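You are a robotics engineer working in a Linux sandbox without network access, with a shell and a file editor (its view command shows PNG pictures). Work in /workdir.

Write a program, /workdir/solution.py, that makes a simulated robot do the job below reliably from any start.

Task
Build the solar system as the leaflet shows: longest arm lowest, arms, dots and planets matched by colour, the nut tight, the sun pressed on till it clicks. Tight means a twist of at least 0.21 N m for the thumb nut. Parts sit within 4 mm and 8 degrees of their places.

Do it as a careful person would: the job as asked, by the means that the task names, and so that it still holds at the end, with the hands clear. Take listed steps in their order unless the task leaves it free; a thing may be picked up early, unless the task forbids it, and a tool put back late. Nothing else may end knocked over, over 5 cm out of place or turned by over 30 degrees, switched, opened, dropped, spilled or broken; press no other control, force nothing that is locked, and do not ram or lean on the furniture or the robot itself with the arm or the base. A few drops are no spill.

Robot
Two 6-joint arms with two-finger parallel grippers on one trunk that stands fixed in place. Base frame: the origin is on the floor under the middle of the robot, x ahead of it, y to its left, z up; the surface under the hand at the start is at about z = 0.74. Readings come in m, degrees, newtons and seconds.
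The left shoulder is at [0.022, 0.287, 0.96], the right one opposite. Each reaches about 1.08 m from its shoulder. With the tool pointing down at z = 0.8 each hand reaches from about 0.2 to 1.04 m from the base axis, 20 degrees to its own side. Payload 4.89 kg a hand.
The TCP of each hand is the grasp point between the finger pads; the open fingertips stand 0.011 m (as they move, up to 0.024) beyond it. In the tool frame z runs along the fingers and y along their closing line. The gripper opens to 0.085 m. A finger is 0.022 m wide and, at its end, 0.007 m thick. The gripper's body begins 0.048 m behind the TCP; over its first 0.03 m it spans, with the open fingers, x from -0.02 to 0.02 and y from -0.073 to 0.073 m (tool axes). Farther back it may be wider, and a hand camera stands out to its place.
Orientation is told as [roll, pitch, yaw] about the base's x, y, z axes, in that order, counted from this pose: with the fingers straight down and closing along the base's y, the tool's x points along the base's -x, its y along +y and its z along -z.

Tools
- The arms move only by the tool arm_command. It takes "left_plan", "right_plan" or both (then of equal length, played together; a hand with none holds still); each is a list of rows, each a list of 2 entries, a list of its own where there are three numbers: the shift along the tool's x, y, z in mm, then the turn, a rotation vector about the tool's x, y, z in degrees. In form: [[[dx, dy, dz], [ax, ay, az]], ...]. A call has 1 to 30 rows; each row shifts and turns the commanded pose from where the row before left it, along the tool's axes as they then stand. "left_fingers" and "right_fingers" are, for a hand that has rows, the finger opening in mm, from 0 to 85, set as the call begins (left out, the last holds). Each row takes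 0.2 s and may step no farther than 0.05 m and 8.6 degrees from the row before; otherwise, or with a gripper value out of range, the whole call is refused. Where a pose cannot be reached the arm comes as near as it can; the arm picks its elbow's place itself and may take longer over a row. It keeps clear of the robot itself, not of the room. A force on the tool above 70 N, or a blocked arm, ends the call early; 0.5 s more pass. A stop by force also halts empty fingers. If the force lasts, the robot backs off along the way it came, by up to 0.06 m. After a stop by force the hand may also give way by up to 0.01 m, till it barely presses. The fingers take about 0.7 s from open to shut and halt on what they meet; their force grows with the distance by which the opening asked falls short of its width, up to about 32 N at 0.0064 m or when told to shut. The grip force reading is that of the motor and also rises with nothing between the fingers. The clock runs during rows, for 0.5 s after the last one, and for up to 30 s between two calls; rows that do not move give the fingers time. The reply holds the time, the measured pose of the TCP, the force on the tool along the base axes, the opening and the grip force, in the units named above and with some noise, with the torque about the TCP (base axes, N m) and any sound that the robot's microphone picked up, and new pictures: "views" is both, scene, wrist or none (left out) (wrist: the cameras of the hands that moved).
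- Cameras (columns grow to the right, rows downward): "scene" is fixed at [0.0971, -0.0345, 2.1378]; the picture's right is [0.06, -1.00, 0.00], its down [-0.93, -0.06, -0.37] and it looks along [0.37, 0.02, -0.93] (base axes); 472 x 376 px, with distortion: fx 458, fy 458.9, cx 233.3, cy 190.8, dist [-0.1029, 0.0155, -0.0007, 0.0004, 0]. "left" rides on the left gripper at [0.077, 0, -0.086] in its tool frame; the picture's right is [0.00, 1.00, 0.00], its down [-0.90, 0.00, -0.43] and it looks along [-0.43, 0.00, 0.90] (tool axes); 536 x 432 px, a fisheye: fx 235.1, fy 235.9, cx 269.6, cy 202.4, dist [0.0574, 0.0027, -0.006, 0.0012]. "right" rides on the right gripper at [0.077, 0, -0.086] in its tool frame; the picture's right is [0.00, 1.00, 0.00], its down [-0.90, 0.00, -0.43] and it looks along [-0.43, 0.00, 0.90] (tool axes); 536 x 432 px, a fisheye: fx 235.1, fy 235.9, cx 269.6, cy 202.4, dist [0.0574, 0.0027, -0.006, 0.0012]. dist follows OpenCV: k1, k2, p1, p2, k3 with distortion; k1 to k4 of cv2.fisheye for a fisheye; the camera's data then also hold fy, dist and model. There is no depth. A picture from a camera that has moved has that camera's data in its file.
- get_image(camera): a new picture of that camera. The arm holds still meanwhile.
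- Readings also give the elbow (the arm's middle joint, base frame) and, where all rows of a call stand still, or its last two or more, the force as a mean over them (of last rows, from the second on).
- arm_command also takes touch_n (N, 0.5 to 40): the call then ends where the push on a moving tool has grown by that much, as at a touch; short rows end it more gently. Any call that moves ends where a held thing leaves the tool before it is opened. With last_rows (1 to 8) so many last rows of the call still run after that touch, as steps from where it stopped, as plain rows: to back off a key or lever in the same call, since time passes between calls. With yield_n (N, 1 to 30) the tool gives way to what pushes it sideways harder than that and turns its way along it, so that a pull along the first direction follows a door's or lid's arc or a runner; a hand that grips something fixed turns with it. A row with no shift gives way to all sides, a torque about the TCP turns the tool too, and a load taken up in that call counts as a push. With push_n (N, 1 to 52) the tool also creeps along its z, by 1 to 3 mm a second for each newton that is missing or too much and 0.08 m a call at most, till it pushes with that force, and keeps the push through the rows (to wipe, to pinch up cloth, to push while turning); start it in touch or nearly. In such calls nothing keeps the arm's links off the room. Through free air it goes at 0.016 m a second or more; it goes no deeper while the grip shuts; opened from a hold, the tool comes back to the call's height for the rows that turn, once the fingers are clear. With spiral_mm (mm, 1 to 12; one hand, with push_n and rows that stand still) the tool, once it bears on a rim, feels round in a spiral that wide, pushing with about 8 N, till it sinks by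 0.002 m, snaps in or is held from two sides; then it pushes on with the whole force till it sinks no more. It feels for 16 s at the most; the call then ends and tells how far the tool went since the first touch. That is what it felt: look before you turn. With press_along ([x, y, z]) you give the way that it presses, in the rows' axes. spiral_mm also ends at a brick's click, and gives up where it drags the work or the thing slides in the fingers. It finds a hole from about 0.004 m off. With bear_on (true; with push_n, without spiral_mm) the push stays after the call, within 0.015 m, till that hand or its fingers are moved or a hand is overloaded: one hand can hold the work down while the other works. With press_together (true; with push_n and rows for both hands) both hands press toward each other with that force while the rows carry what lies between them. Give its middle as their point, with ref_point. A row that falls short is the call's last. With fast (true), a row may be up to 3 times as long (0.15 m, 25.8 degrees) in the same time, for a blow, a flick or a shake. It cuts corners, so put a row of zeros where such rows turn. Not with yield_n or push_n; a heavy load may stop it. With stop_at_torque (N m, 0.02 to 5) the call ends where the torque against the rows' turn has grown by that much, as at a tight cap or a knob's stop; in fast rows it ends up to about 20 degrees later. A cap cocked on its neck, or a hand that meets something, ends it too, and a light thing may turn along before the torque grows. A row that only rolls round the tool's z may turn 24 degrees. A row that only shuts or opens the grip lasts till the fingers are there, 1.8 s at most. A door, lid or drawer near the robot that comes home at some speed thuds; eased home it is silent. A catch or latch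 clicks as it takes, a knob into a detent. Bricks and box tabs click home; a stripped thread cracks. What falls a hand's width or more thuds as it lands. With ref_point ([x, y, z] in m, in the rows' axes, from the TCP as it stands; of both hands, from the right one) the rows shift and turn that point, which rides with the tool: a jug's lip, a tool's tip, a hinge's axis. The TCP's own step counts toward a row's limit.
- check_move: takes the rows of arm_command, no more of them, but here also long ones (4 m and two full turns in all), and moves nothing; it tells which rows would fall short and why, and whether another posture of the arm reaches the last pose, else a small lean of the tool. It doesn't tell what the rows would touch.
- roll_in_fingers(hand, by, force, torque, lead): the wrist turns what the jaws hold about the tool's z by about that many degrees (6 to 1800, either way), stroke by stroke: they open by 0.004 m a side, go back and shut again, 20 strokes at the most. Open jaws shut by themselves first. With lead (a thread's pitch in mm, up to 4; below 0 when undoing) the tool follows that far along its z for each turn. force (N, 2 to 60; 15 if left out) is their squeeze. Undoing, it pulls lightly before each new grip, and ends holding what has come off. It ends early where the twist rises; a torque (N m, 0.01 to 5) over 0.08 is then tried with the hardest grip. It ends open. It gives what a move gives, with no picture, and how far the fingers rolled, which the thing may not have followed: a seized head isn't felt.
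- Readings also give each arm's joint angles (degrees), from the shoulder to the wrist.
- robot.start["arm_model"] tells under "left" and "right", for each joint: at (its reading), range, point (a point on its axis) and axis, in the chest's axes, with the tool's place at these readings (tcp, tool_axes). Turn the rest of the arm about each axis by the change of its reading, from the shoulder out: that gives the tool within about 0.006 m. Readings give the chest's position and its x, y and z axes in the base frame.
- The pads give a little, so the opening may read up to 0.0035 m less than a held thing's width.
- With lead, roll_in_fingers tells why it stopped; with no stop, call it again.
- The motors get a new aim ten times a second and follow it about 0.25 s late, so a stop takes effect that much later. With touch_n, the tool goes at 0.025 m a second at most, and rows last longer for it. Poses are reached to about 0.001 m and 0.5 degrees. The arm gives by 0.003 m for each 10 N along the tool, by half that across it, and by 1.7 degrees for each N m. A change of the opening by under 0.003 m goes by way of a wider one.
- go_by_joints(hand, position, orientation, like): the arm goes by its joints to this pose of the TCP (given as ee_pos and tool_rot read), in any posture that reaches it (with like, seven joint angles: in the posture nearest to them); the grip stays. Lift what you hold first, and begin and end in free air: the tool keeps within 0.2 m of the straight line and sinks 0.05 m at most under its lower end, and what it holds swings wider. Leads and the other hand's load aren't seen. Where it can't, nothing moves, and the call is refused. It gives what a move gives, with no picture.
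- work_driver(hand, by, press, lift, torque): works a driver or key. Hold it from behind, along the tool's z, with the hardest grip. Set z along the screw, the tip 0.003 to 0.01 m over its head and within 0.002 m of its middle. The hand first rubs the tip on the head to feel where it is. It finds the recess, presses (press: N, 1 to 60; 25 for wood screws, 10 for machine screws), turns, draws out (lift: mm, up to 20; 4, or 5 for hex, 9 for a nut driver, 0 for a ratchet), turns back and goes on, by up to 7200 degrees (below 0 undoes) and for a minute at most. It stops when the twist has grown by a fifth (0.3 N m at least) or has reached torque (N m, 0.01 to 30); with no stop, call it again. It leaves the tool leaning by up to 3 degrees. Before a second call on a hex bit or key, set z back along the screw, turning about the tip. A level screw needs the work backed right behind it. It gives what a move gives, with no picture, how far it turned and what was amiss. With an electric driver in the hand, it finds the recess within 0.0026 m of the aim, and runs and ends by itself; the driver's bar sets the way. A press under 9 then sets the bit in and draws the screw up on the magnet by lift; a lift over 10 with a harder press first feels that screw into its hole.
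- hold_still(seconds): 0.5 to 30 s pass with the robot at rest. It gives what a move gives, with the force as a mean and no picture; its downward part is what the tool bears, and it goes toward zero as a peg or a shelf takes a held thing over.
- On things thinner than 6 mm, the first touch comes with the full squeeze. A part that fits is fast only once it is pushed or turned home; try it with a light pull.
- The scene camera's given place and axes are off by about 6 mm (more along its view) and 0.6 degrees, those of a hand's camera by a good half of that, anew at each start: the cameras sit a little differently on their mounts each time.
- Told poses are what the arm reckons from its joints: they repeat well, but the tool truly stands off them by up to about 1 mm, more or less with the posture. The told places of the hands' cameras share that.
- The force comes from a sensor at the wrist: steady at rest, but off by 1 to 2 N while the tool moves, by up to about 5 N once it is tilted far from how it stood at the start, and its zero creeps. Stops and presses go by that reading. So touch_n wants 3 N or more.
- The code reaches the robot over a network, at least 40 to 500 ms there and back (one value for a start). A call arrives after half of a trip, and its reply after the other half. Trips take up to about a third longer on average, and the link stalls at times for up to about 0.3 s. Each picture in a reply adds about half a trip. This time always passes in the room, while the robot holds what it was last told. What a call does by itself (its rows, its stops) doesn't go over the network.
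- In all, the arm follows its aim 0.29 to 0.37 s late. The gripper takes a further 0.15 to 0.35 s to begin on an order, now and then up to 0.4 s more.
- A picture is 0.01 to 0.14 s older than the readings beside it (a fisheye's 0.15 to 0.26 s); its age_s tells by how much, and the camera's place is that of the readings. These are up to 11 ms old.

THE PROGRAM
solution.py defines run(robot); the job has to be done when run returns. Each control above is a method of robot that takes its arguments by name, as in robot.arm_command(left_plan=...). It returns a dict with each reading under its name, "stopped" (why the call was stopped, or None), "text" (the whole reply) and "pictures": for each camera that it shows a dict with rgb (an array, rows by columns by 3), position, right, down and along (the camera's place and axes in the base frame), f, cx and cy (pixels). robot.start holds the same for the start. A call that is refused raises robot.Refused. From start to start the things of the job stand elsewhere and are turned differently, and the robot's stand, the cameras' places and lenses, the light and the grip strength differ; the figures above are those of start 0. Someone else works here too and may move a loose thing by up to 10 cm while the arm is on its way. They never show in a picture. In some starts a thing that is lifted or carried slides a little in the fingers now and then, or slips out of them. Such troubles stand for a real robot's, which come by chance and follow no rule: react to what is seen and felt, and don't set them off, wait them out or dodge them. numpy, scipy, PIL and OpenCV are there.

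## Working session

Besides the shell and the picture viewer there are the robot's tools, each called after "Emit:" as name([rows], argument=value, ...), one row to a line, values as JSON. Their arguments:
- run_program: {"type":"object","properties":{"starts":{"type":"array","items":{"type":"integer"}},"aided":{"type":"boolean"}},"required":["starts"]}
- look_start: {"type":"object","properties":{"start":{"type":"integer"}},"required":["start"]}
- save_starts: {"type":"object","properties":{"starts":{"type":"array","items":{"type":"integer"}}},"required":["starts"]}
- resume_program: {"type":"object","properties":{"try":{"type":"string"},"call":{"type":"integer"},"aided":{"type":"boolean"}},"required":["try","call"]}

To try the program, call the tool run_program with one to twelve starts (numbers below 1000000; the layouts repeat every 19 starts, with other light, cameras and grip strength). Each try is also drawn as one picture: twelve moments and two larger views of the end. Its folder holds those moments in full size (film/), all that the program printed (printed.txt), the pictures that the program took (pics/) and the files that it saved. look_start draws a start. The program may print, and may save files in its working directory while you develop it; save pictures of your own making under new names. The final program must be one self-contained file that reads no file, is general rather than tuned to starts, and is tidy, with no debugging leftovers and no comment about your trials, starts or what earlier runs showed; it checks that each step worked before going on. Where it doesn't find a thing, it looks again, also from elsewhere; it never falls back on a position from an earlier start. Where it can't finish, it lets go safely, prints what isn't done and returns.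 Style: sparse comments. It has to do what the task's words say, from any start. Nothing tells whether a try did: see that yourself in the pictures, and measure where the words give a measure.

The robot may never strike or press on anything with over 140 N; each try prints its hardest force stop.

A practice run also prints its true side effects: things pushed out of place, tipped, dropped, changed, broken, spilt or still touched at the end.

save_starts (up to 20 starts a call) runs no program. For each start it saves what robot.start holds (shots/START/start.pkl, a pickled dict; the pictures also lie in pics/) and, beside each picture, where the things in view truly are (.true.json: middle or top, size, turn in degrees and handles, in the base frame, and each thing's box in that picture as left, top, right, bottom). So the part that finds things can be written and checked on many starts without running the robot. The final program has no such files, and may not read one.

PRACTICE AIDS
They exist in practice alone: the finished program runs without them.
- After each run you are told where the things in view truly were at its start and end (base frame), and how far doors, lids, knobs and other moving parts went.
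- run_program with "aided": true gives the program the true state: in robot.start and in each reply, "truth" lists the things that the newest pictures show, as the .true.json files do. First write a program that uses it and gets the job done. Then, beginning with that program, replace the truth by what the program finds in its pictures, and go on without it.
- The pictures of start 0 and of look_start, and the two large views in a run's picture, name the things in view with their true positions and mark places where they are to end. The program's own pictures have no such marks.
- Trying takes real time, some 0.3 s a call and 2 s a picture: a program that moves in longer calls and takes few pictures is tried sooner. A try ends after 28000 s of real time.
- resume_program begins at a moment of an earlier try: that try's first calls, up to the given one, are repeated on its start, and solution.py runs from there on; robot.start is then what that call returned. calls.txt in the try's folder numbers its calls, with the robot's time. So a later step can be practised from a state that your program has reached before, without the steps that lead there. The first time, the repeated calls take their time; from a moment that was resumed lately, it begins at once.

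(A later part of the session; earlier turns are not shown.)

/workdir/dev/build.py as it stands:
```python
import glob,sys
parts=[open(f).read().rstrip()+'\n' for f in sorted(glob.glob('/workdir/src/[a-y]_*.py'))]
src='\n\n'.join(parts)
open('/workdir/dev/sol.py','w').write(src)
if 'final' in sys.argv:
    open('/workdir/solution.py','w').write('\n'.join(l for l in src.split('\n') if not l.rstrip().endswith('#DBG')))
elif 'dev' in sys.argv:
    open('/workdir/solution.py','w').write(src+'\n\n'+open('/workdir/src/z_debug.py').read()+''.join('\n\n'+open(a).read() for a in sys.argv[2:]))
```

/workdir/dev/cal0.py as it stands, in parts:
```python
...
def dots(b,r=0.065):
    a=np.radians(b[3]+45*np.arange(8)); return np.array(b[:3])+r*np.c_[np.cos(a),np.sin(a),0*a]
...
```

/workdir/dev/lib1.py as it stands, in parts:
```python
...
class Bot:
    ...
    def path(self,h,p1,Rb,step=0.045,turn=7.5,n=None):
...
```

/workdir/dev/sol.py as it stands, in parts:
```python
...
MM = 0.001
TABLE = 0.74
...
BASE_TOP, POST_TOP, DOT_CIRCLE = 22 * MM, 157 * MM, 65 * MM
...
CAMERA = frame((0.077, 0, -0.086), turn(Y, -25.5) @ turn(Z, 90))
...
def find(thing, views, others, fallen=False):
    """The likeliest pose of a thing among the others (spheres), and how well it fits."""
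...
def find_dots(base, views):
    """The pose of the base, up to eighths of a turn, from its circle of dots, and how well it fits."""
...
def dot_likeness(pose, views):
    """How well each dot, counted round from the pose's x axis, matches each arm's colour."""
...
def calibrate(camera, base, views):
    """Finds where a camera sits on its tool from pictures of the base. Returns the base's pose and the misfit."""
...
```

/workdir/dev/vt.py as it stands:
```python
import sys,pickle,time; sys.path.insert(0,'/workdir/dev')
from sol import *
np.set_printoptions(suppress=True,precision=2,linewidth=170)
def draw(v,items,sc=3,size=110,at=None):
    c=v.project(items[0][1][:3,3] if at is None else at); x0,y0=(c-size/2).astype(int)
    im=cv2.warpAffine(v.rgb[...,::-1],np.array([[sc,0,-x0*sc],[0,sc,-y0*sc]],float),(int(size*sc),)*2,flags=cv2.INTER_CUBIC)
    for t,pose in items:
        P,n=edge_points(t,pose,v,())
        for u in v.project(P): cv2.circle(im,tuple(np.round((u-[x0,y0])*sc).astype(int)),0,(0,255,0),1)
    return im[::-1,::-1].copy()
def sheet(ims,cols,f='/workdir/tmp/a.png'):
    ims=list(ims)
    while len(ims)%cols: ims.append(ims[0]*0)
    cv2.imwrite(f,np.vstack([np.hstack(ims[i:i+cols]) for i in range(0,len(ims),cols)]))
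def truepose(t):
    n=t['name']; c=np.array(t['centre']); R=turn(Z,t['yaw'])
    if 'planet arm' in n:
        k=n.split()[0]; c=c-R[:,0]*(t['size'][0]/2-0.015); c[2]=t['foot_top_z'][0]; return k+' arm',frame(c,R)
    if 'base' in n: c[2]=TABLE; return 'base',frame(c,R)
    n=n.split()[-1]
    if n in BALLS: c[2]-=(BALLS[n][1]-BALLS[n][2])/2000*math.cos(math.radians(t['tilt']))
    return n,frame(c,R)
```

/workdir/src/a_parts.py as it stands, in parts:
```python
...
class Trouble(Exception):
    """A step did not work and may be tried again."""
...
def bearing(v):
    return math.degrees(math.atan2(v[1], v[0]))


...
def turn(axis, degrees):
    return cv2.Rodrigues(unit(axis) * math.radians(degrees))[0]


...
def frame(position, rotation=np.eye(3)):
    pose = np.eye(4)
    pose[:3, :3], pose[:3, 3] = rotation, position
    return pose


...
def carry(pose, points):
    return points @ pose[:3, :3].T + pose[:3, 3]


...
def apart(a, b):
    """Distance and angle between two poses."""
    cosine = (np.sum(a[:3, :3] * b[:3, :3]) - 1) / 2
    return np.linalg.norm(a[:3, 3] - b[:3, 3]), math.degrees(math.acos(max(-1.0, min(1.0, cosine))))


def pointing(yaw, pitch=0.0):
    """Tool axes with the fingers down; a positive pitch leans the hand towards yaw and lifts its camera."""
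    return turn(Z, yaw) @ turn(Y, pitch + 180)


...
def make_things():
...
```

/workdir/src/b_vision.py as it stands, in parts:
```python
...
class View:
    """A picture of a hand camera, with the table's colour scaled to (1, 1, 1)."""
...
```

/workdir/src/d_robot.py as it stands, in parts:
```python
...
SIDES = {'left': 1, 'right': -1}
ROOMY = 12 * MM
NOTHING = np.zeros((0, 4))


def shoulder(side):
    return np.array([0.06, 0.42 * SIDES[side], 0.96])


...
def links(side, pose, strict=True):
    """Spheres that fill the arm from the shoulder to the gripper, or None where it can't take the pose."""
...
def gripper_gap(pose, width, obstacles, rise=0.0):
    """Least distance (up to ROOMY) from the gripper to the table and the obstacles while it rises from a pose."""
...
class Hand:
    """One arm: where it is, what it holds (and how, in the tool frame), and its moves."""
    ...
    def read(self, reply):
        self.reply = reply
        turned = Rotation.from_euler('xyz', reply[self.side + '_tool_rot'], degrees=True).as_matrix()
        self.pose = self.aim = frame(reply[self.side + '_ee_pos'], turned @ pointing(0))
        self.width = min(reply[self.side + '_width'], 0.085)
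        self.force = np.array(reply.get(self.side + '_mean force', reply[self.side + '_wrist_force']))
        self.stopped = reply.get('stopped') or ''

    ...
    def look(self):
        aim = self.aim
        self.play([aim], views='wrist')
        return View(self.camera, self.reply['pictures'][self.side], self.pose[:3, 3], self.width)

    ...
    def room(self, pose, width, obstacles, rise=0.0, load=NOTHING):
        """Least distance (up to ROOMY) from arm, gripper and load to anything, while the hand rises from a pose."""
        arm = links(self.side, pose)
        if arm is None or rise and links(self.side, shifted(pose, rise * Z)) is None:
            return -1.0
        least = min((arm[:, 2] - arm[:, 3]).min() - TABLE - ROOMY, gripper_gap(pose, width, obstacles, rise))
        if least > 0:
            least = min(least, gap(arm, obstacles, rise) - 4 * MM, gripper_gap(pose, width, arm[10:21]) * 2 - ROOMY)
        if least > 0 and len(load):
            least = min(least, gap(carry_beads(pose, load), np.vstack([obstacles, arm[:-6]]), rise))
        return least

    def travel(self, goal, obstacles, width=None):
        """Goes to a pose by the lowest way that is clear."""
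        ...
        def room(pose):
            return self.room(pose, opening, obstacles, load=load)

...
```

View /workdir/tmp/a.png

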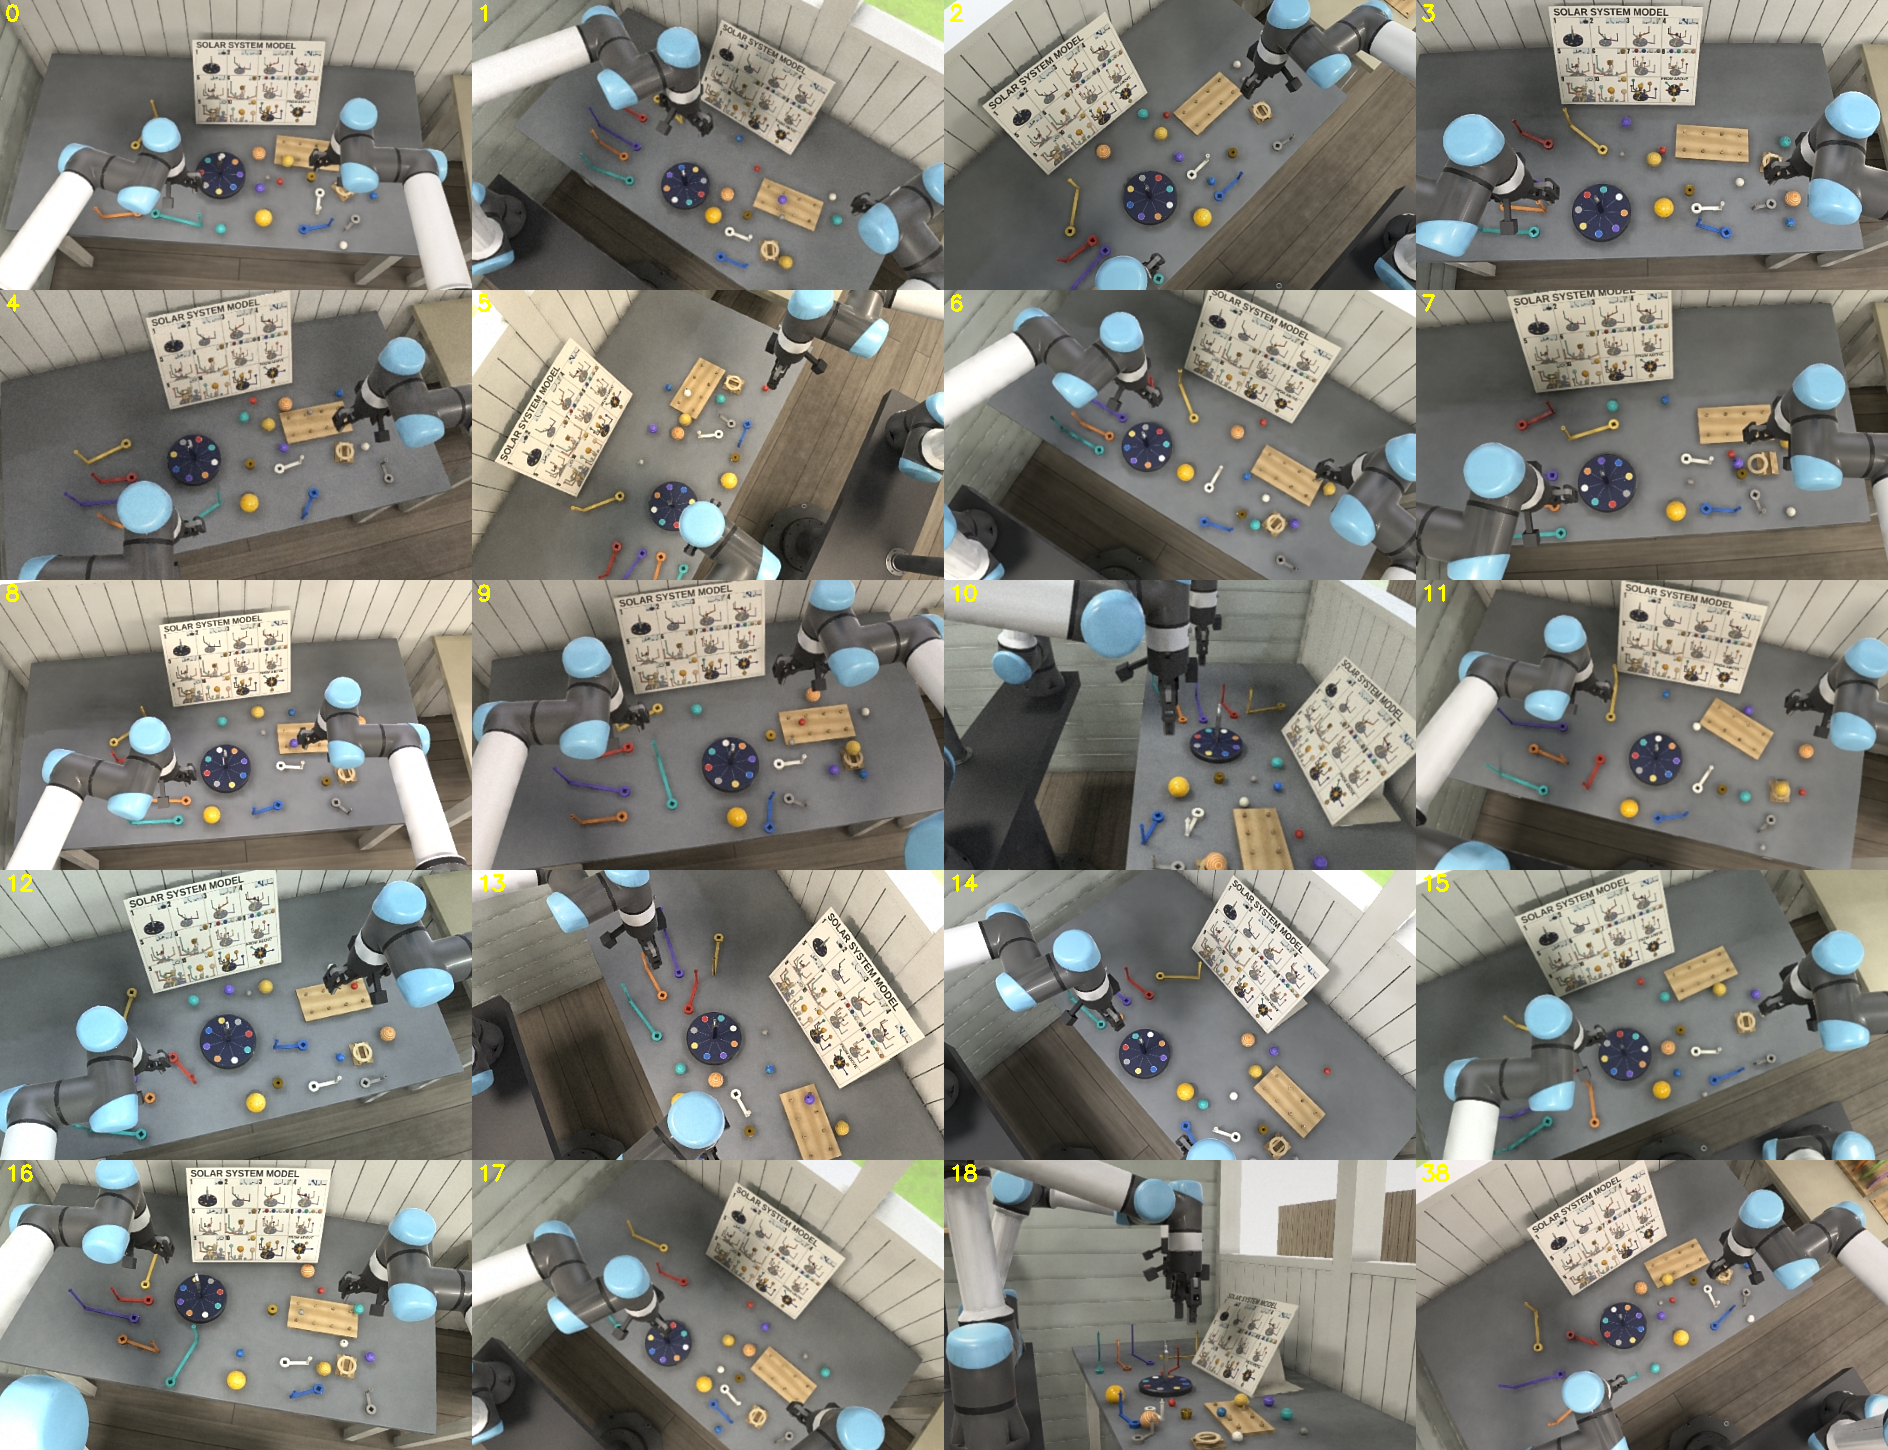

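```bash
cd /workdir && python3 - <<'E'
s=open('src/d_robot.py').read()
s=s.replace("""        least = min((arm[:, 2] - arm[:, 3]).min() - TABLE - ROOMY, gripper_gap(pose, width, obstacles, rise))
""","""        wrist = arm[-13:, :3]
        least = min((wrist - WRIST_SPACE[0]).min(), (WRIST_SPACE[1] - wrist).min(),
                    gripper_gap(pose, width, obstacles, rise))
""")
s=s.replace("NOTHING = np.zeros((0, 4))\n","NOTHING = np.zeros((0, 4))\n# Between trunk, walls and table.\nWRIST_SPACE = np.array([(0.2, -0.74, TABLE + 0.06), (1.06, 0.72, 1.6)])\n")
open('src/d_robot.py','w').write(s)
E
cat > src/e_scene.py <<'E'
# ---------------------------------------------------------------- the scene

def looking_at(point, rotation, distance):
    """The tool pose, with these axes, whose camera looks straight at a point."""
    return frame(point - rotation @ carry(CAMERA, distance * Z), rotation)


class Scene:
    """What is known about the things on the table, and the looks that keep it true."""

    def __init__(self, robot):
        self.hands = [Hand(robot, side) for side in SIDES]
        self.things = make_things()
        self.base = self.things['base']
        self.dots = None

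    def other(self, hand):
        return self.hands[1 - self.hands.index(hand)]

    def beads(self, *without):
        without += tuple(hand.held for hand in self.hands)
        return np.vstack([NOTHING] + [thing.beads() for thing in self.things.values()
                                      if thing.pose is not None and thing not in without])

    def obstacles(self, hand, *without):
        return np.vstack([self.beads(*without), self.other(hand).beads()])

    def go(self, hand, pose, width=None):
        hand.travel(pose, self.obstacles(hand), width)

    def park(self, hand):
        if apart(hand.pose, hand.home)[0] > 0.02:
            self.go(hand, hand.home)

    def look_from(self, hand, poses):
        """Pictures from those of the poses that the hand can take."""
        views = []
        for pose in poses:
            if hand.room(pose, 0.085, self.obstacles(hand)) >= ROOMY:
                self.go(hand, pose, 0.085)
                views.append(hand.look())
        return views

    def survey(self, yaw=0):
        views = []
        for hand in self.hands:
            self.park(self.other(hand))
            sign = SIDES[hand.side]
            stops = ((0.5, 0.42), (0.66, 0.4), (0.82, 0.38), (0.82, 0.1), (0.66, 0.16), (0.5, 0.13))
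            views += self.look_from(hand, [frame((x, y * sign, 1.03), pointing(yaw * sign)) for x, y in stops])
        return views

    def find_base(self, views):
        pose, share = find_dots(self.base, views)
        if share < 0.4:
            raise Trouble('the base is not in sight')
        pose[2, 3] = TABLE
        if self.dots:
            match = dot_likeness(pose, views)
            places = np.array(list(self.dots.values()))
            eighths = np.argmax([match[(places + k) % 8, range(8)].sum() for k in range(8)])
            pose = pose @ frame((0, 0, 0), turn(Z, 45 * eighths))
        self.base.pose = pose

    def learn_camera(self, hand, views):
        """Pictures of the base from all round, from which the camera's true place is worked out."""
        self.park(self.other(hand))
        own = [view for view in views if view.camera is hand.camera]
        for attempt in range(4):
            centre = self.base.position + BASE_TOP * Z
            ahead = bearing(centre - shoulder(hand.side)) + 12 * SIDES[hand.side] + 5 * attempt
            angles = ((-140, 0, 0.38), (-95, 30, 0.32), (-50, 0, 0.3), (0, 10, 0.4), (50, 0, 0.3), (95, 30, 0.32),
                      (140, 0, 0.3))
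            new = self.look_from(hand, [looking_at(centre, pointing(ahead + yaw, pitch), distance)
                                        for yaw, pitch, distance in angles])
            self.find_base(new[-2:])
            for batch in (own + new, new):
                pose, misfit = calibrate(hand.camera, self.base, batch)
                print(hand.side, len(batch), 'misfit %.2f' % misfit, (hand.camera.mount - CAMERA)[:3, 3] / MM)  #DBG
                if misfit < 0.45:
                    self.base.pose = pose
                    return new
                hand.camera.mount = CAMERA
        raise Trouble('the pictures of the %s camera do not agree' % hand.side)
E
cat > src/z_debug.py <<'E'
import pickle as _pickle, traceback as _tb
np.set_printoptions(suppress=True, precision=2, linewidth=170)


class _Recorder:
    def __init__(self, robot):
        self.robot, self.start, self.Refused = robot, robot.start, robot.Refused
        self.log = []
        self.note('start', {}, robot.start)

    def note(self, name, args, reply):
        r = {k: v for k, v in reply.items() if k != 'pictures'}
        r['pictures'] = {c: {k: v for k, v in p.items() if k != 'rgb'} for c, p in (reply.get('pictures') or {}).items()}
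        job = globals().get('JOB')
        state = None
        if job:
            state = dict(poses={n: (None if t.pose is None else t.pose.copy(), t.mounted, t.axis_known) for n, t in job.things.items()},
                         hands={h.side: (h.camera.mount, list(h.camera.casts), h.held and h.held.name, h.hold) for h in job.hands}, dots=job.dots)
        self.log.append((name, args, r, state))

    def __getattr__(self, name):
        def call(**args):
            reply = getattr(self.robot, name)(**args)
            self.note(name, args, reply)
            return reply
        return call


_print = print
REC = None


def print(*a):
    _print('[%d %.0f]' % (len(REC.log) - 1, REC.log[-1][2].get('time_s', 0)) if REC else '', *a)


def _wrap(inner):
    def run(robot):
        global REC
        REC = _Recorder(robot)
        try:
            inner(REC)
        except Exception:
            _print(_tb.format_exc()[-1500:])
        _pickle.dump(REC.log, open('log.pkl', 'wb'))
    return run


if 'run' in globals():
    run = _wrap(run)
E
cat > tmp/x_survey.py <<'E'
@_wrap
def run(robot):
    global JOB
    JOB = s = Scene(robot)
    views = s.survey()
    s.find_base(views)
    leaf = s.things['leaflet']
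    leaf.pose, m = find(leaf, views, s.beads())
    print('base', s.base.position, 'leaflet', leaf.position, m)
    for hand in s.hands[::-1]:
        views += s.learn_camera(hand, views)
E
cat >> dev/vt.py <<'E'
import glob,os
def rundir(run,s):
    return f'/workdir/runs/{int(run):03d}_start{s}'
def load(run,s):
    return pickle.load(open(rundir(run,s)+'/log.pkl','rb'))
def picture(run,s,log,i,h):
    return dict(log[i][2]['pictures'][h],rgb=cv2.imread(rundir(run,s)+f'/pics/{i:03d}_{h}.png')[...,::-1])
def views_of(run,s,log,cams,idx=None):
    V=[]
    for i in (range(1,len(log)) if idx is None else idx):
        r=log[i][2]
        for h in r['pictures']:
            v=View(cams[h],picture(run,s,log,i,h),r[h+'_ee_pos'],min(0.085,r[h+'_width'])); v.i=i; v.side=h; V.append(v)
    return V
def truth_at(log,i):
    T={}
    for e in log[:i+1]:
        for t in e[2].get('truth') or []:
            n,P=truepose(t); T[n]=(P,t['tilt'])
    return T
E
python3 dev/build.py dev tmp/x_survey.py; cat > tmp/fake.py <<'E'
import sys; sys.path.insert(0,'/workdir/dev')
from vt import *
class Fake:
    Refused=Exception
    def __init__(s,k):
        s.start=pickle.load(open(f'/workdir/shots/{k}/start.pkl','rb')); s.r=dict(s.start); s.t=0; s.calls=0
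        s.P={h:frame(s.r[h+'_ee_pos'],pointing(0)) for h in SIDES}
    def arm_command(s,**a):
        s.r=dict(s.r); s.calls+=1
        for h in SIDES:
            for d,w in a.get(h+'_plan',[]):
                assert np.linalg.norm(d)<=50 and np.linalg.norm(w)<=8.6,(d,w)
                s.P[h]=s.P[h]@frame(np.array(d)*MM,Rotation.from_rotvec(w,degrees=True).as_matrix()); s.t+=max(0.2,np.linalg.norm(d)/25 if 'touch_n' in a else 0)
            s.r[h+'_ee_pos']=s.P[h][:3,3].round(4); s.r[h+'_tool_rot']=Rotation.from_matrix(s.P[h][:3,:3]@pointing(0).T).as_euler('xyz',degrees=True).round(1)
            if h+'_fingers' in a: s.r[h+'_width']=a[h+'_fingers']*MM
        s.t+=0.8
        return s.r
if __name__=='__main__':
  for k in range(19):
    f=Fake(k); s=Scene(f); t0=time.time(); v=s.survey(); print(k,len(v),round(f.t),round(time.time()-t0,1),end='; ')
  print(links('left',frame(f.start['left_ee_pos'],pointing(0)))[10],f.start['left_elbow'])
E
python3 tmp/fake.py
```

```text
0 12 46 0.1; 1 12 46 0.1; 2 12 46 0.1; 3 12 45 0.1; 4 12 46 0.1; 5 12 45 0.1; 6 12 46 0.1; 7 12 46 0.1; 8 12 46 0.1; 9 12 46 0.1; 10 12 46 0.1; 11 12 46 0.1; 12 12 46 0.1; 13 12 46 0.1; 14 12 46 0.1; 15 12 45 0.1; 16 12 46 0.1; 17 12 46 0.1; 18 12 46 0.1; [0.2  0.36 1.36 0.06] [0.193, 0.357, 1.359]
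```

Emit:
run_program(starts=[1,2,4,5,6,7,8,9,10,11], aided=true)

```text
start 1: the program ran to its end; ended at 124 s after 55 calls; force stops 0; side effects: none; picture: runs/009_start1/film.png
truly, at the start (base frame, m): solar system base middle [0.505, -0.004, 0.818], turned 92.0 degrees; purple planet arm middle [0.525, 0.312, 0.806], turned 93.0 degrees; model neptune middle [0.644, -0.308, 0.765], turned -155.0 degrees; teal planet arm middle [0.394, 0.239, 0.8], turned 104.0 degrees; model uranus middle [0.69, -0.498, 0.755], turned 54.0 degrees; yellow planet arm middle [0.719, 0.226, 0.794], turned -102.0 degrees; model saturn middle [0.473, -0.423, 0.758], turned 92.0 degrees; planet ring middle [0.477, -0.36, 0.757], turned -55.0 degrees; orange planet arm middle [0.47, 0.298, 0.788], turned 92.0 degrees; model jupiter middle [0.557, -0.142, 0.761], turned 161.0 degrees; red planet arm middle [0.633, 0.33, 0.782], turned 92.0 degrees; model mars middle [0.699, -0.176, 0.75], turned -131.0 degrees; blue planet arm middle [0.377, -0.275, 0.776], turned -78.0 degrees; model earth middle [0.763, -0.061, 0.752], turned -44.0 degrees; white planet arm middle [0.462, -0.246, 0.77], turned -77.0 degrees; model venus middle [0.757, -0.448, 0.752], turned 134.0 degrees
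truly, at the end (base frame, m): solar system base middle [0.505, -0.004, 0.818], turned 92.0 degrees; purple planet arm middle [0.525, 0.312, 0.806], turned 93.0 degrees; model neptune middle [0.644, -0.308, 0.765], turned -155.0 degrees; teal planet arm middle [0.394, 0.239, 0.8], turned 104.0 degrees; model uranus middle [0.69, -0.498, 0.755], turned 54.0 degrees; yellow planet arm middle [0.719, 0.226, 0.794], turned -102.0 degrees; model saturn middle [0.473, -0.423, 0.758], turned 92.0 degrees; planet ring middle [0.477, -0.36, 0.757], turned -55.0 degrees; orange planet arm middle [0.47, 0.298, 0.788], turned 92.0 degrees; model jupiter middle [0.557, -0.142, 0.761], turned 161.0 degrees; red planet arm middle [0.633, 0.33, 0.782], turned 92.0 degrees; model mars middle [0.699, -0.176, 0.75], turned -131.0 degrees; blue planet arm middle [0.377, -0.275, 0.776], turned -78.0 degrees; model earth middle [0.763, -0.061, 0.752], turned -44.0 degrees; white planet arm middle [0.462, -0.246, 0.77], turned -77.0 degrees; model venus middle [0.757, -0.448, 0.752], turned 134.0 degrees
[26 50] base [ 0.5  -0.    0.74] leaflet [ 0.81 -0.04  0.74] 0.624810581288454
[40 83] right 13 misfit 0.13 [-1.89  2.83  0.72]
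[55 124] left 13 misfit 0.12 [-1.56  2.82  2.15]

start 2: the program ran to its end; ended at 120 s after 53 calls; force stops 0; side effects: none; picture: runs/009_start2/film.png
truly, at the start (base frame, m): solar system base middle [0.697, 0.028, 0.818], turned 113.0 degrees; purple planet arm middle [0.669, 0.316, 0.806], turned 95.0 degrees; model neptune middle [0.728, -0.126, 0.755], turned -56.0 degrees; teal planet arm middle [0.531, 0.246, 0.8], turned 69.0 degrees; model uranus middle [0.914, -0.147, 0.755], turned -31.0 degrees; yellow planet arm middle [0.833, 0.224, 0.794], turned -51.0 degrees; model saturn middle [0.824, -0.141, 0.758], turned -8.0 degrees; planet ring middle [0.651, -0.431, 0.757], turned -107.0 degrees; orange planet arm middle [0.615, 0.299, 0.788], turned 90.0 degrees; model jupiter middle [0.906, 0.031, 0.761], turned -137.0 degrees; red planet arm middle [0.73, 0.287, 0.782], turned 83.0 degrees; model mars middle [0.86, -0.2, 0.75], turned 151.0 degrees; blue planet arm middle [0.551, -0.165, 0.776], turned -91.0 degrees; model earth middle [0.602, -0.143, 0.752], turned 157.0 degrees; white planet arm middle [0.66, -0.144, 0.77], turned -89.0 degrees; model venus middle [0.826, -0.502, 0.752], turned -140.0 degrees
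truly, at the end (base frame, m): solar system base middle [0.697, 0.028, 0.818], turned 113.0 degrees; purple planet arm middle [0.669, 0.316, 0.806], turned 95.0 degrees; model neptune middle [0.728, -0.126, 0.755], turned -56.0 degrees; teal planet arm middle [0.531, 0.246, 0.8], turned 69.0 degrees; model uranus middle [0.914, -0.147, 0.755], turned -31.0 degrees; yellow planet arm middle [0.833, 0.224, 0.794], turned -51.0 degrees; model saturn middle [0.824, -0.141, 0.758], turned -8.0 degrees; planet ring middle [0.651, -0.431, 0.757], turned -107.0 degrees; orange planet arm middle [0.615, 0.299, 0.788], turned 90.0 degrees; model jupiter middle [0.906, 0.031, 0.761], turned -137.0 degrees; red planet arm middle [0.73, 0.287, 0.782], turned 83.0 degrees; model mars middle [0.86, -0.2, 0.75], turned 151.0 degrees; blue planet arm middle [0.551, -0.165, 0.776], turned -91.0 degrees; model earth middle [0.602, -0.143, 0.752], turned 157.0 degrees; white planet arm middle [0.66, -0.144, 0.77], turned -89.0 degrees; model venus middle [0.826, -0.502, 0.752], turned -140.0 degrees
[26 50] base [0.7  0.03 0.74] leaflet [ 0.97 -0.    0.74] 0.7177656067482385
[38 79] right 12 misfit 0.13 [0.58 3.   3.19]
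[53 119] left 13 misfit 0.14 [ 3.82 -0.57  0.67]

start 4: the program ran to its end; ended at 50 s after 26 calls; force stops 0; side effects: none; picture: runs/009_start4/film.png
truly, at the start (base frame, m): solar system base middle [0.801, 0.13, 0.818], turned 156.0 degrees; purple planet arm middle [0.726, 0.406, 0.806], turned 83.0 degrees; model neptune middle [0.778, -0.151, 0.755], turned -94.0 degrees; teal planet arm middle [0.618, 0.157, 0.8], turned -68.0 degrees; model uranus middle [0.908, -0.054, 0.755], turned 27.0 degrees; yellow planet arm middle [0.886, 0.394, 0.794], turned 105.0 degrees; model saturn middle [0.865, -0.125, 0.758], turned 7.0 degrees; planet ring middle [0.724, -0.337, 0.757], turned -107.0 degrees; orange planet arm middle [0.633, 0.369, 0.788], turned 57.0 degrees; model jupiter middle [0.922, -0.196, 0.761], turned 38.0 degrees; red planet arm middle [0.791, 0.375, 0.782], turned 84.0 degrees; model mars middle [0.963, -0.098, 0.75], turned -125.0 degrees; blue planet arm middle [0.587, -0.181, 0.776], turned 141.0 degrees; model earth middle [0.929, -0.386, 0.752], turned 174.0 degrees; white planet arm middle [0.718, -0.152, 0.77], turned -83.0 degrees; model venus middle [0.727, -0.41, 0.752], turned -130.0 degrees
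truly, at the end (base frame, m): solar system base middle [0.801, 0.13, 0.818], turned 156.0 degrees; purple planet arm middle [0.726, 0.406, 0.806], turned 83.0 degrees; model neptune middle [0.778, -0.151, 0.755], turned -94.0 degrees; teal planet arm middle [0.618, 0.157, 0.8], turned -68.0 degrees; model uranus middle [0.908, -0.054, 0.755], turned 27.0 degrees; yellow planet arm middle [0.886, 0.394, 0.794], turned 105.0 degrees; model saturn middle [0.865, -0.125, 0.758], turned 7.0 degrees; planet ring middle [0.724, -0.337, 0.757], turned -107.0 degrees; orange planet arm middle [0.633, 0.369, 0.788], turned 57.0 degrees; model jupiter middle [0.922, -0.196, 0.761], turned 38.0 degrees; red planet arm middle [0.791, 0.375, 0.782], turned 84.0 degrees; model mars middle [0.963, -0.098, 0.75], turned -125.0 degrees; blue planet arm middle [0.587, -0.181, 0.776], turned 141.0 degrees; model earth middle [0.929, -0.386, 0.752], turned 174.0 degrees; white planet arm middle [0.718, -0.152, 0.77], turned -83.0 degrees; model venus middle [0.727, -0.41, 0.752], turned -130.0 degrees
[26 50] base [0.8  0.13 0.74] leaflet [ 1.   -0.03  0.74] 0.6455130595109305
Traceback (most recent call last):
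  File "solution.py", line 992, in run
    inner(REC)
    ~~~~~^^^^^
  File "solution.py", line 1013, in run
    views += s.learn_camera(hand, views)
             ~~~~~~~~~~~~~~^^^^^^^^^^^^^
  File "solution.py", line 940, in learn_camera
    self.find_base(new[-2:])
    ~~~~~~~~~~~~~~^^^^^^^^^^
  File "solution.py", line 920, in find_base
    raise Trouble('the base is not in sight')
<run_path>.Trouble: the base is not in sight

start 5: the program ran to its end; ended at 99 s after 49 calls; force stops 0; side effects: none; picture: runs/009_start5/film.png
truly, at the start (base frame, m): solar system base middle [0.651, 0.182, 0.818], turned -50.0 degrees; purple planet arm middle [0.676, 0.45, 0.806], turned 83.0 degrees; model neptune middle [0.848, -0.021, 0.755], turned -46.0 degrees; teal planet arm middle [0.517, 0.419, 0.8], turned 94.0 degrees; model uranus middle [0.69, -0.232, 0.755], turned 63.0 degrees; yellow planet arm middle [0.871, 0.288, 0.794], turned 49.0 degrees; model saturn middle [0.764, -0.105, 0.758], turned 21.0 degrees; planet ring middle [0.678, -0.309, 0.757], turned -85.0 degrees; orange planet arm middle [0.593, 0.402, 0.788], turned 104.0 degrees; model jupiter middle [0.761, -0.046, 0.761], turned -34.0 degrees; red planet arm middle [0.746, 0.436, 0.782], turned 99.0 degrees; model mars middle [0.568, -0.35, 0.75], turned 142.0 degrees; blue planet arm middle [0.559, -0.158, 0.776], turned 96.0 degrees; model earth middle [0.879, -0.184, 0.752], turned 30.0 degrees; white planet arm middle [0.66, -0.097, 0.77], turned 34.0 degrees; model venus middle [0.804, -0.194, 0.762], turned -163.0 degrees
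truly, at the end (base frame, m): solar system base middle [0.651, 0.182, 0.818], turned -50.0 degrees; purple planet arm middle [0.676, 0.45, 0.806], turned 83.0 degrees; model neptune middle [0.848, -0.021, 0.755], turned -46.0 degrees; teal planet arm middle [0.517, 0.419, 0.8], turned 94.0 degrees; model uranus middle [0.69, -0.232, 0.755], turned 63.0 degrees; yellow planet arm middle [0.871, 0.288, 0.794], turned 49.0 degrees; model saturn middle [0.764, -0.105, 0.758], turned 21.0 degrees; planet ring middle [0.678, -0.309, 0.757], turned -85.0 degrees; orange planet arm middle [0.593, 0.402, 0.788], turned 104.0 degrees; model jupiter middle [0.761, -0.046, 0.761], turned -34.0 degrees; red planet arm middle [0.746, 0.436, 0.782], turned 99.0 degrees; model mars middle [0.568, -0.35, 0.75], turned 142.0 degrees; blue planet arm middle [0.559, -0.158, 0.776], turned 96.0 degrees; model earth middle [0.879, -0.184, 0.752], turned 30.0 degrees; white planet arm middle [0.66, -0.097, 0.77], turned 34.0 degrees; model venus middle [0.804, -0.194, 0.762], turned -163.0 degrees
[26 44] base [0.65 0.18 0.74] leaflet [0.97 0.11 0.74] 0.6572476102663725
[34 63] right 10 misfit 0.13 [0.62 2.09 0.88]
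[49 99] left 13 misfit 0.14 [-2.69 -1.11 -2.31]

start 6: the program ran to its end; ended at 110 s after 55 calls; force stops 0; side effects: none; picture: runs/009_start6/film.png
truly, at the start (base frame, m): solar system base middle [0.591, 0.117, 0.818], turned 171.0 degrees; purple planet arm middle [0.635, 0.325, 0.806], turned 90.0 degrees; model neptune middle [0.625, -0.421, 0.755], turned 71.0 degrees; teal planet arm middle [0.497, 0.319, 0.8], turned 91.0 degrees; model uranus middle [0.554, -0.314, 0.755], turned 176.0 degrees; yellow planet arm middle [0.798, 0.087, 0.794], turned 52.0 degrees; model saturn middle [0.782, -0.466, 0.759], turned -76.0 degrees; planet ring middle [0.592, -0.369, 0.757], turned -103.0 degrees; orange planet arm middle [0.552, 0.298, 0.788], turned 95.0 degrees; model jupiter middle [0.789, -0.113, 0.761], turned 97.0 degrees; red planet arm middle [0.815, 0.258, 0.782], turned -132.0 degrees; model mars middle [0.87, -0.169, 0.75], turned -34.0 degrees; blue planet arm middle [0.488, -0.208, 0.776], turned -77.0 degrees; model earth middle [0.678, -0.213, 0.752], turned -154.0 degrees; white planet arm middle [0.611, -0.128, 0.77], turned 0.0 degrees; model venus middle [0.648, -0.302, 0.752], turned 9.0 degrees
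truly, at the end (base frame, m): solar system base middle [0.591, 0.117, 0.818], turned 171.0 degrees; purple planet arm middle [0.635, 0.325, 0.806], turned 90.0 degrees; model neptune middle [0.625, -0.421, 0.755], turned 71.0 degrees; teal planet arm middle [0.497, 0.319, 0.8], turned 91.0 degrees; model uranus middle [0.554, -0.314, 0.755], turned 176.0 degrees; yellow planet arm middle [0.798, 0.087, 0.794], turned 52.0 degrees; model saturn middle [0.782, -0.466, 0.759], turned -76.0 degrees; planet ring middle [0.592, -0.369, 0.757], turned -103.0 degrees; orange planet arm middle [0.552, 0.298, 0.788], turned 95.0 degrees; model jupiter middle [0.789, -0.113, 0.761], turned 97.0 degrees; red planet arm middle [0.815, 0.258, 0.782], turned -132.0 degrees; model mars middle [0.87, -0.169, 0.75], turned -34.0 degrees; blue planet arm middle [0.488, -0.208, 0.776], turned -77.0 degrees; model earth middle [0.678, -0.213, 0.752], turned -154.0 degrees; white planet arm middle [0.611, -0.128, 0.77], turned 0.0 degrees; model venus middle [0.648, -0.302, 0.752], turned 9.0 degrees
[26 44] base [0.59 0.11 0.74] leaflet [ 0.91 -0.05  0.74] 0.581131091838712
[40 74] right 13 misfit 0.18 [ 1.15  0.74 -9.23]
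[55 110] left 13 misfit 0.11 [4.01 0.7  2.24]

start 7: the program ran to its end; ended at 109 s after 55 calls; force stops 0; side effects: none; picture: runs/009_start7/film.png
truly, at the start (base frame, m): solar system base middle [0.64, 0.056, 0.818], turned 12.0 degrees; purple planet arm middle [0.682, 0.295, 0.806], turned 84.0 degrees; model neptune middle [0.674, -0.322, 0.755], turned 2.0 degrees; teal planet arm middle [0.505, 0.265, 0.8], turned 90.0 degrees; model uranus middle [0.871, 0.031, 0.755], turned 56.0 degrees; yellow planet arm middle [0.8, 0.092, 0.794], turned 104.0 degrees; model saturn middle [0.729, -0.476, 0.758], turned -156.0 degrees; planet ring middle [0.669, -0.38, 0.752], turned -102.0 degrees; orange planet arm middle [0.591, 0.263, 0.788], turned 82.0 degrees; model jupiter middle [0.857, -0.505, 0.761], turned 163.0 degrees; red planet arm middle [0.85, 0.263, 0.782], turned -68.0 degrees; model mars middle [0.703, -0.306, 0.75], turned -43.0 degrees; blue planet arm middle [0.544, -0.256, 0.776], turned -97.0 degrees; model earth middle [0.881, -0.126, 0.752], turned -106.0 degrees; white planet arm middle [0.691, -0.203, 0.77], turned -102.0 degrees; model venus middle [0.524, -0.46, 0.752], turned -138.0 degrees
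truly, at the end (base frame, m): solar system base middle [0.64, 0.056, 0.818], turned 12.0 degrees; purple planet arm middle [0.682, 0.295, 0.806], turned 84.0 degrees; model neptune middle [0.674, -0.322, 0.755], turned 2.0 degrees; teal planet arm middle [0.505, 0.265, 0.8], turned 90.0 degrees; model uranus middle [0.871, 0.031, 0.755], turned 56.0 degrees; yellow planet arm middle [0.8, 0.092, 0.794], turned 104.0 degrees; model saturn middle [0.729, -0.476, 0.758], turned -156.0 degrees; planet ring middle [0.669, -0.38, 0.752], turned -102.0 degrees; orange planet arm middle [0.591, 0.263, 0.788], turned 82.0 degrees; model jupiter middle [0.857, -0.505, 0.761], turned 163.0 degrees; red planet arm middle [0.85, 0.263, 0.782], turned -68.0 degrees; model mars middle [0.703, -0.306, 0.75], turned -43.0 degrees; blue planet arm middle [0.544, -0.256, 0.776], turned -97.0 degrees; model earth middle [0.881, -0.126, 0.752], turned -106.0 degrees; white planet arm middle [0.691, -0.203, 0.77], turned -102.0 degrees; model venus middle [0.524, -0.46, 0.752], turned -138.0 degrees
[26 43] base [0.64 0.06 0.74] leaflet [0.94 0.06 0.74] 0.6895368230991127
[40 73] right 13 misfit 0.15 [1.39 2.83 5.55]
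[55 109] left 13 misfit 0.11 [-1.53 -0.91 -5.78]

start 8: the program ran to its end; ended at 116 s after 53 calls; force stops 0; side effects: none; picture: runs/009_start8/film.png
truly, at the start (base frame, m): solar system base middle [0.711, -0.056, 0.818], turned -76.0 degrees; purple planet arm middle [0.682, 0.302, 0.806], turned 84.0 degrees; model neptune middle [0.778, -0.292, 0.765], turned 180.0 degrees; teal planet arm middle [0.548, 0.181, 0.8], turned 89.0 degrees; model uranus middle [0.882, -0.056, 0.755], turned 41.0 degrees; yellow planet arm middle [0.872, 0.268, 0.794], turned -56.0 degrees; model saturn middle [0.91, -0.182, 0.758], turned -54.0 degrees; planet ring middle [0.661, -0.453, 0.757], turned -80.0 degrees; orange planet arm middle [0.614, 0.135, 0.788], turned 84.0 degrees; model jupiter middle [0.84, -0.528, 0.761], turned 131.0 degrees; red planet arm middle [0.771, 0.254, 0.782], turned 91.0 degrees; model mars middle [0.705, -0.442, 0.75], turned 177.0 degrees; blue planet arm middle [0.563, -0.178, 0.776], turned 104.0 degrees; model earth middle [0.901, -0.301, 0.752], turned -92.0 degrees; white planet arm middle [0.702, -0.269, 0.77], turned -98.0 degrees; model venus middle [0.738, -0.538, 0.752], turned -123.0 degrees
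truly, at the end (base frame, m): solar system base middle [0.711, -0.056, 0.818], turned -76.0 degrees; purple planet arm middle [0.682, 0.302, 0.806], turned 84.0 degrees; model neptune middle [0.778, -0.292, 0.765], turned 180.0 degrees; teal planet arm middle [0.548, 0.181, 0.8], turned 89.0 degrees; model uranus middle [0.882, -0.056, 0.755], turned 41.0 degrees; yellow planet arm middle [0.872, 0.268, 0.794], turned -56.0 degrees; model saturn middle [0.91, -0.182, 0.758], turned -54.0 degrees; planet ring middle [0.661, -0.453, 0.757], turned -80.0 degrees; orange planet arm middle [0.614, 0.135, 0.788], turned 84.0 degrees; model jupiter middle [0.84, -0.528, 0.761], turned 131.0 degrees; red planet arm middle [0.771, 0.254, 0.782], turned 91.0 degrees; model mars middle [0.705, -0.442, 0.75], turned 177.0 degrees; blue planet arm middle [0.563, -0.178, 0.776], turned 104.0 degrees; model earth middle [0.901, -0.301, 0.752], turned -92.0 degrees; white planet arm middle [0.702, -0.269, 0.77], turned -98.0 degrees; model venus middle [0.738, -0.538, 0.752], turned -123.0 degrees
[26 49] base [ 0.71 -0.06  0.74] leaflet [ 0.97 -0.1   0.74] 0.5264860853250907
[40 81] right 13 misfit 0.12 [-0.39  1.   -6.44]
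[53 116] left 12 misfit 0.15 [ 1.52 -0.85  0.87]

start 9: the program ran to its end; ended at 132 s after 55 calls; force stops 0; side effects: none; picture: runs/009_start9/film.png
truly, at the start (base frame, m): solar system base middle [0.552, -0.046, 0.818], turned -87.0 degrees; purple planet arm middle [0.539, 0.346, 0.806], turned 72.0 degrees; model neptune middle [0.491, -0.343, 0.755], turned -132.0 degrees; teal planet arm middle [0.529, 0.149, 0.8], turned 10.0 degrees; model uranus middle [0.743, 0.029, 0.755], turned 33.0 degrees; yellow planet arm middle [0.743, 0.206, 0.794], turned 113.0 degrees; model saturn middle [0.544, -0.41, 0.777], turned 73.0 degrees; planet ring middle [0.52, -0.41, 0.757], turned -90.0 degrees; orange planet arm middle [0.44, 0.336, 0.788], turned 90.0 degrees; model jupiter middle [0.74, -0.337, 0.761], turned 44.0 degrees; red planet arm middle [0.643, 0.293, 0.782], turned 99.0 degrees; model mars middle [0.653, -0.282, 0.76], turned 60.0 degrees; blue planet arm middle [0.389, -0.133, 0.776], turned -13.0 degrees; model earth middle [0.466, -0.428, 0.752], turned -105.0 degrees; white planet arm middle [0.533, -0.217, 0.77], turned -91.0 degrees; model venus middle [0.664, -0.491, 0.752], turned 2.0 degrees
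truly, at the end (base frame, m): solar system base middle [0.552, -0.046, 0.818], turned -87.0 degrees; purple planet arm middle [0.539, 0.346, 0.806], turned 72.0 degrees; model neptune middle [0.491, -0.343, 0.755], turned -132.0 degrees; teal planet arm middle [0.529, 0.149, 0.8], turned 10.0 degrees; model uranus middle [0.743, 0.029, 0.755], turned 33.0 degrees; yellow planet arm middle [0.743, 0.206, 0.794], turned 113.0 degrees; model saturn middle [0.544, -0.41, 0.777], turned 73.0 degrees; planet ring middle [0.52, -0.41, 0.757], turned -90.0 degrees; orange planet arm middle [0.44, 0.336, 0.788], turned 90.0 degrees; model jupiter middle [0.74, -0.337, 0.761], turned 44.0 degrees; red planet arm middle [0.643, 0.293, 0.782], turned 99.0 degrees; model mars middle [0.653, -0.282, 0.76], turned 60.0 degrees; blue planet arm middle [0.389, -0.133, 0.776], turned -13.0 degrees; model earth middle [0.466, -0.428, 0.752], turned -105.0 degrees; white planet arm middle [0.533, -0.217, 0.77], turned -91.0 degrees; model venus middle [0.664, -0.491, 0.752], turned 2.0 degrees
[26 54] base [ 0.55 -0.05  0.74] leaflet [0.83 0.   0.74] 0.7640451668771646
[40 89] right 13 misfit 0.11 [ 0.01  3.72 -0.5 ]
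[55 132] left 13 misfit 0.13 [-0.35  0.01  0.87]

start 10: the program ran to its end; ended at 122 s after 53 calls; force stops 0; side effects: none; picture: runs/009_start10/film.png
truly, at the start (base frame, m): solar system base middle [0.676, 0.105, 0.818], turned -28.0 degrees; purple planet arm middle [0.64, 0.335, 0.806], turned 95.0 degrees; model neptune middle [0.86, -0.344, 0.755], turned 13.0 degrees; teal planet arm middle [0.485, 0.464, 0.8], turned 106.0 degrees; model uranus middle [0.844, 0.006, 0.755], turned -159.0 degrees; yellow planet arm middle [0.881, 0.327, 0.794], turned -164.0 degrees; model saturn middle [0.62, -0.426, 0.758], turned 96.0 degrees; planet ring middle [0.623, -0.349, 0.757], turned -89.0 degrees; orange planet arm middle [0.567, 0.307, 0.788], turned 99.0 degrees; model jupiter middle [0.625, -0.35, 0.775], turned 160.0 degrees; red planet arm middle [0.744, 0.326, 0.782], turned 107.0 degrees; model mars middle [0.839, -0.256, 0.75], turned 62.0 degrees; blue planet arm middle [0.485, -0.225, 0.776], turned -113.0 degrees; model earth middle [0.824, -0.092, 0.752], turned -126.0 degrees; white planet arm middle [0.587, -0.208, 0.77], turned -115.0 degrees; model venus middle [0.722, -0.148, 0.752], turned -39.0 degrees
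truly, at the end (base frame, m): solar system base middle [0.676, 0.105, 0.818], turned -28.0 degrees; purple planet arm middle [0.64, 0.335, 0.806], turned 95.0 degrees; model neptune middle [0.86, -0.344, 0.755], turned 13.0 degrees; teal planet arm middle [0.485, 0.464, 0.8], turned 106.0 degrees; model uranus middle [0.844, 0.006, 0.755], turned -159.0 degrees; yellow planet arm middle [0.881, 0.327, 0.794], turned -164.0 degrees; model saturn middle [0.62, -0.426, 0.758], turned 96.0 degrees; planet ring middle [0.623, -0.349, 0.757], turned -89.0 degrees; orange planet arm middle [0.567, 0.307, 0.788], turned 99.0 degrees; model jupiter middle [0.625, -0.35, 0.775], turned 160.0 degrees; red planet arm middle [0.744, 0.326, 0.782], turned 107.0 degrees; model mars middle [0.839, -0.256, 0.75], turned 62.0 degrees; blue planet arm middle [0.485, -0.225, 0.776], turned -113.0 degrees; model earth middle [0.824, -0.092, 0.752], turned -126.0 degrees; white planet arm middle [0.587, -0.208, 0.77], turned -115.0 degrees; model venus middle [0.722, -0.148, 0.752], turned -39.0 degrees
[26 52] base [0.67 0.11 0.74] leaflet [ 0.91 -0.02  0.74] 0.6031979428516772
[38 80] right 12 misfit 0.11 [-1.84 -4.64 -0.61]
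[53 122] left 13 misfit 0.13 [-1.55 -2.34  5.29]

start 11: the program ran to its end; ended at 115 s after 55 calls; force stops 0; side effects: none; picture: runs/009_start11/film.png
truly, at the start (base frame, m): solar system base middle [0.545, 0.066, 0.818], turned -84.0 degrees; purple planet arm middle [0.568, 0.465, 0.806], turned 99.0 degrees; model neptune middle [0.777, -0.191, 0.755], turned -15.0 degrees; teal planet arm middle [0.373, 0.454, 0.8], turned 83.0 degrees; model uranus middle [0.494, -0.231, 0.755], turned -7.0 degrees; yellow planet arm middle [0.712, 0.249, 0.794], turned 7.0 degrees; model saturn middle [0.54, -0.335, 0.772], turned -127.0 degrees; planet ring middle [0.538, -0.337, 0.757], turned -78.0 degrees; orange planet arm middle [0.477, 0.4, 0.788], turned -99.0 degrees; model jupiter middle [0.683, -0.397, 0.761], turned -175.0 degrees; red planet arm middle [0.46, 0.244, 0.782], turned 171.0 degrees; model mars middle [0.551, -0.407, 0.75], turned 46.0 degrees; blue planet arm middle [0.379, -0.018, 0.776], turned -70.0 degrees; model earth middle [0.768, 0.083, 0.752], turned 20.0 degrees; white planet arm middle [0.514, -0.093, 0.77], turned -21.0 degrees; model venus middle [0.683, -0.037, 0.752], turned 70.0 degrees
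truly, at the end (base frame, m): solar system base middle [0.545, 0.066, 0.818], turned -84.0 degrees; purple planet arm middle [0.568, 0.465, 0.806], turned 99.0 degrees; model neptune middle [0.777, -0.191, 0.755], turned -15.0 degrees; teal planet arm middle [0.373, 0.454, 0.8], turned 83.0 degrees; model uranus middle [0.494, -0.231, 0.755], turned -7.0 degrees; yellow planet arm middle [0.712, 0.249, 0.794], turned 7.0 degrees; model saturn middle [0.54, -0.335, 0.772], turned -127.0 degrees; planet ring middle [0.538, -0.337, 0.757], turned -78.0 degrees; orange planet arm middle [0.477, 0.4, 0.788], turned -99.0 degrees; model jupiter middle [0.683, -0.397, 0.761], turned -175.0 degrees; red planet arm middle [0.46, 0.244, 0.782], turned 171.0 degrees; model mars middle [0.551, -0.407, 0.75], turned 46.0 degrees; blue planet arm middle [0.379, -0.018, 0.776], turned -70.0 degrees; model earth middle [0.768, 0.083, 0.752], turned 20.0 degrees; white planet arm middle [0.514, -0.093, 0.77], turned -21.0 degrees; model venus middle [0.683, -0.037, 0.752], turned 70.0 degrees
[26 46] base [0.54 0.06 0.74] leaflet [0.82 0.05 0.74] 0.6359495810562639
[40 76] right 13 misfit 0.12 [ 4.33  0.21 -3.45]
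[55 115] left 13 misfit 0.11 [ 0.7   2.4  -4.06]
```

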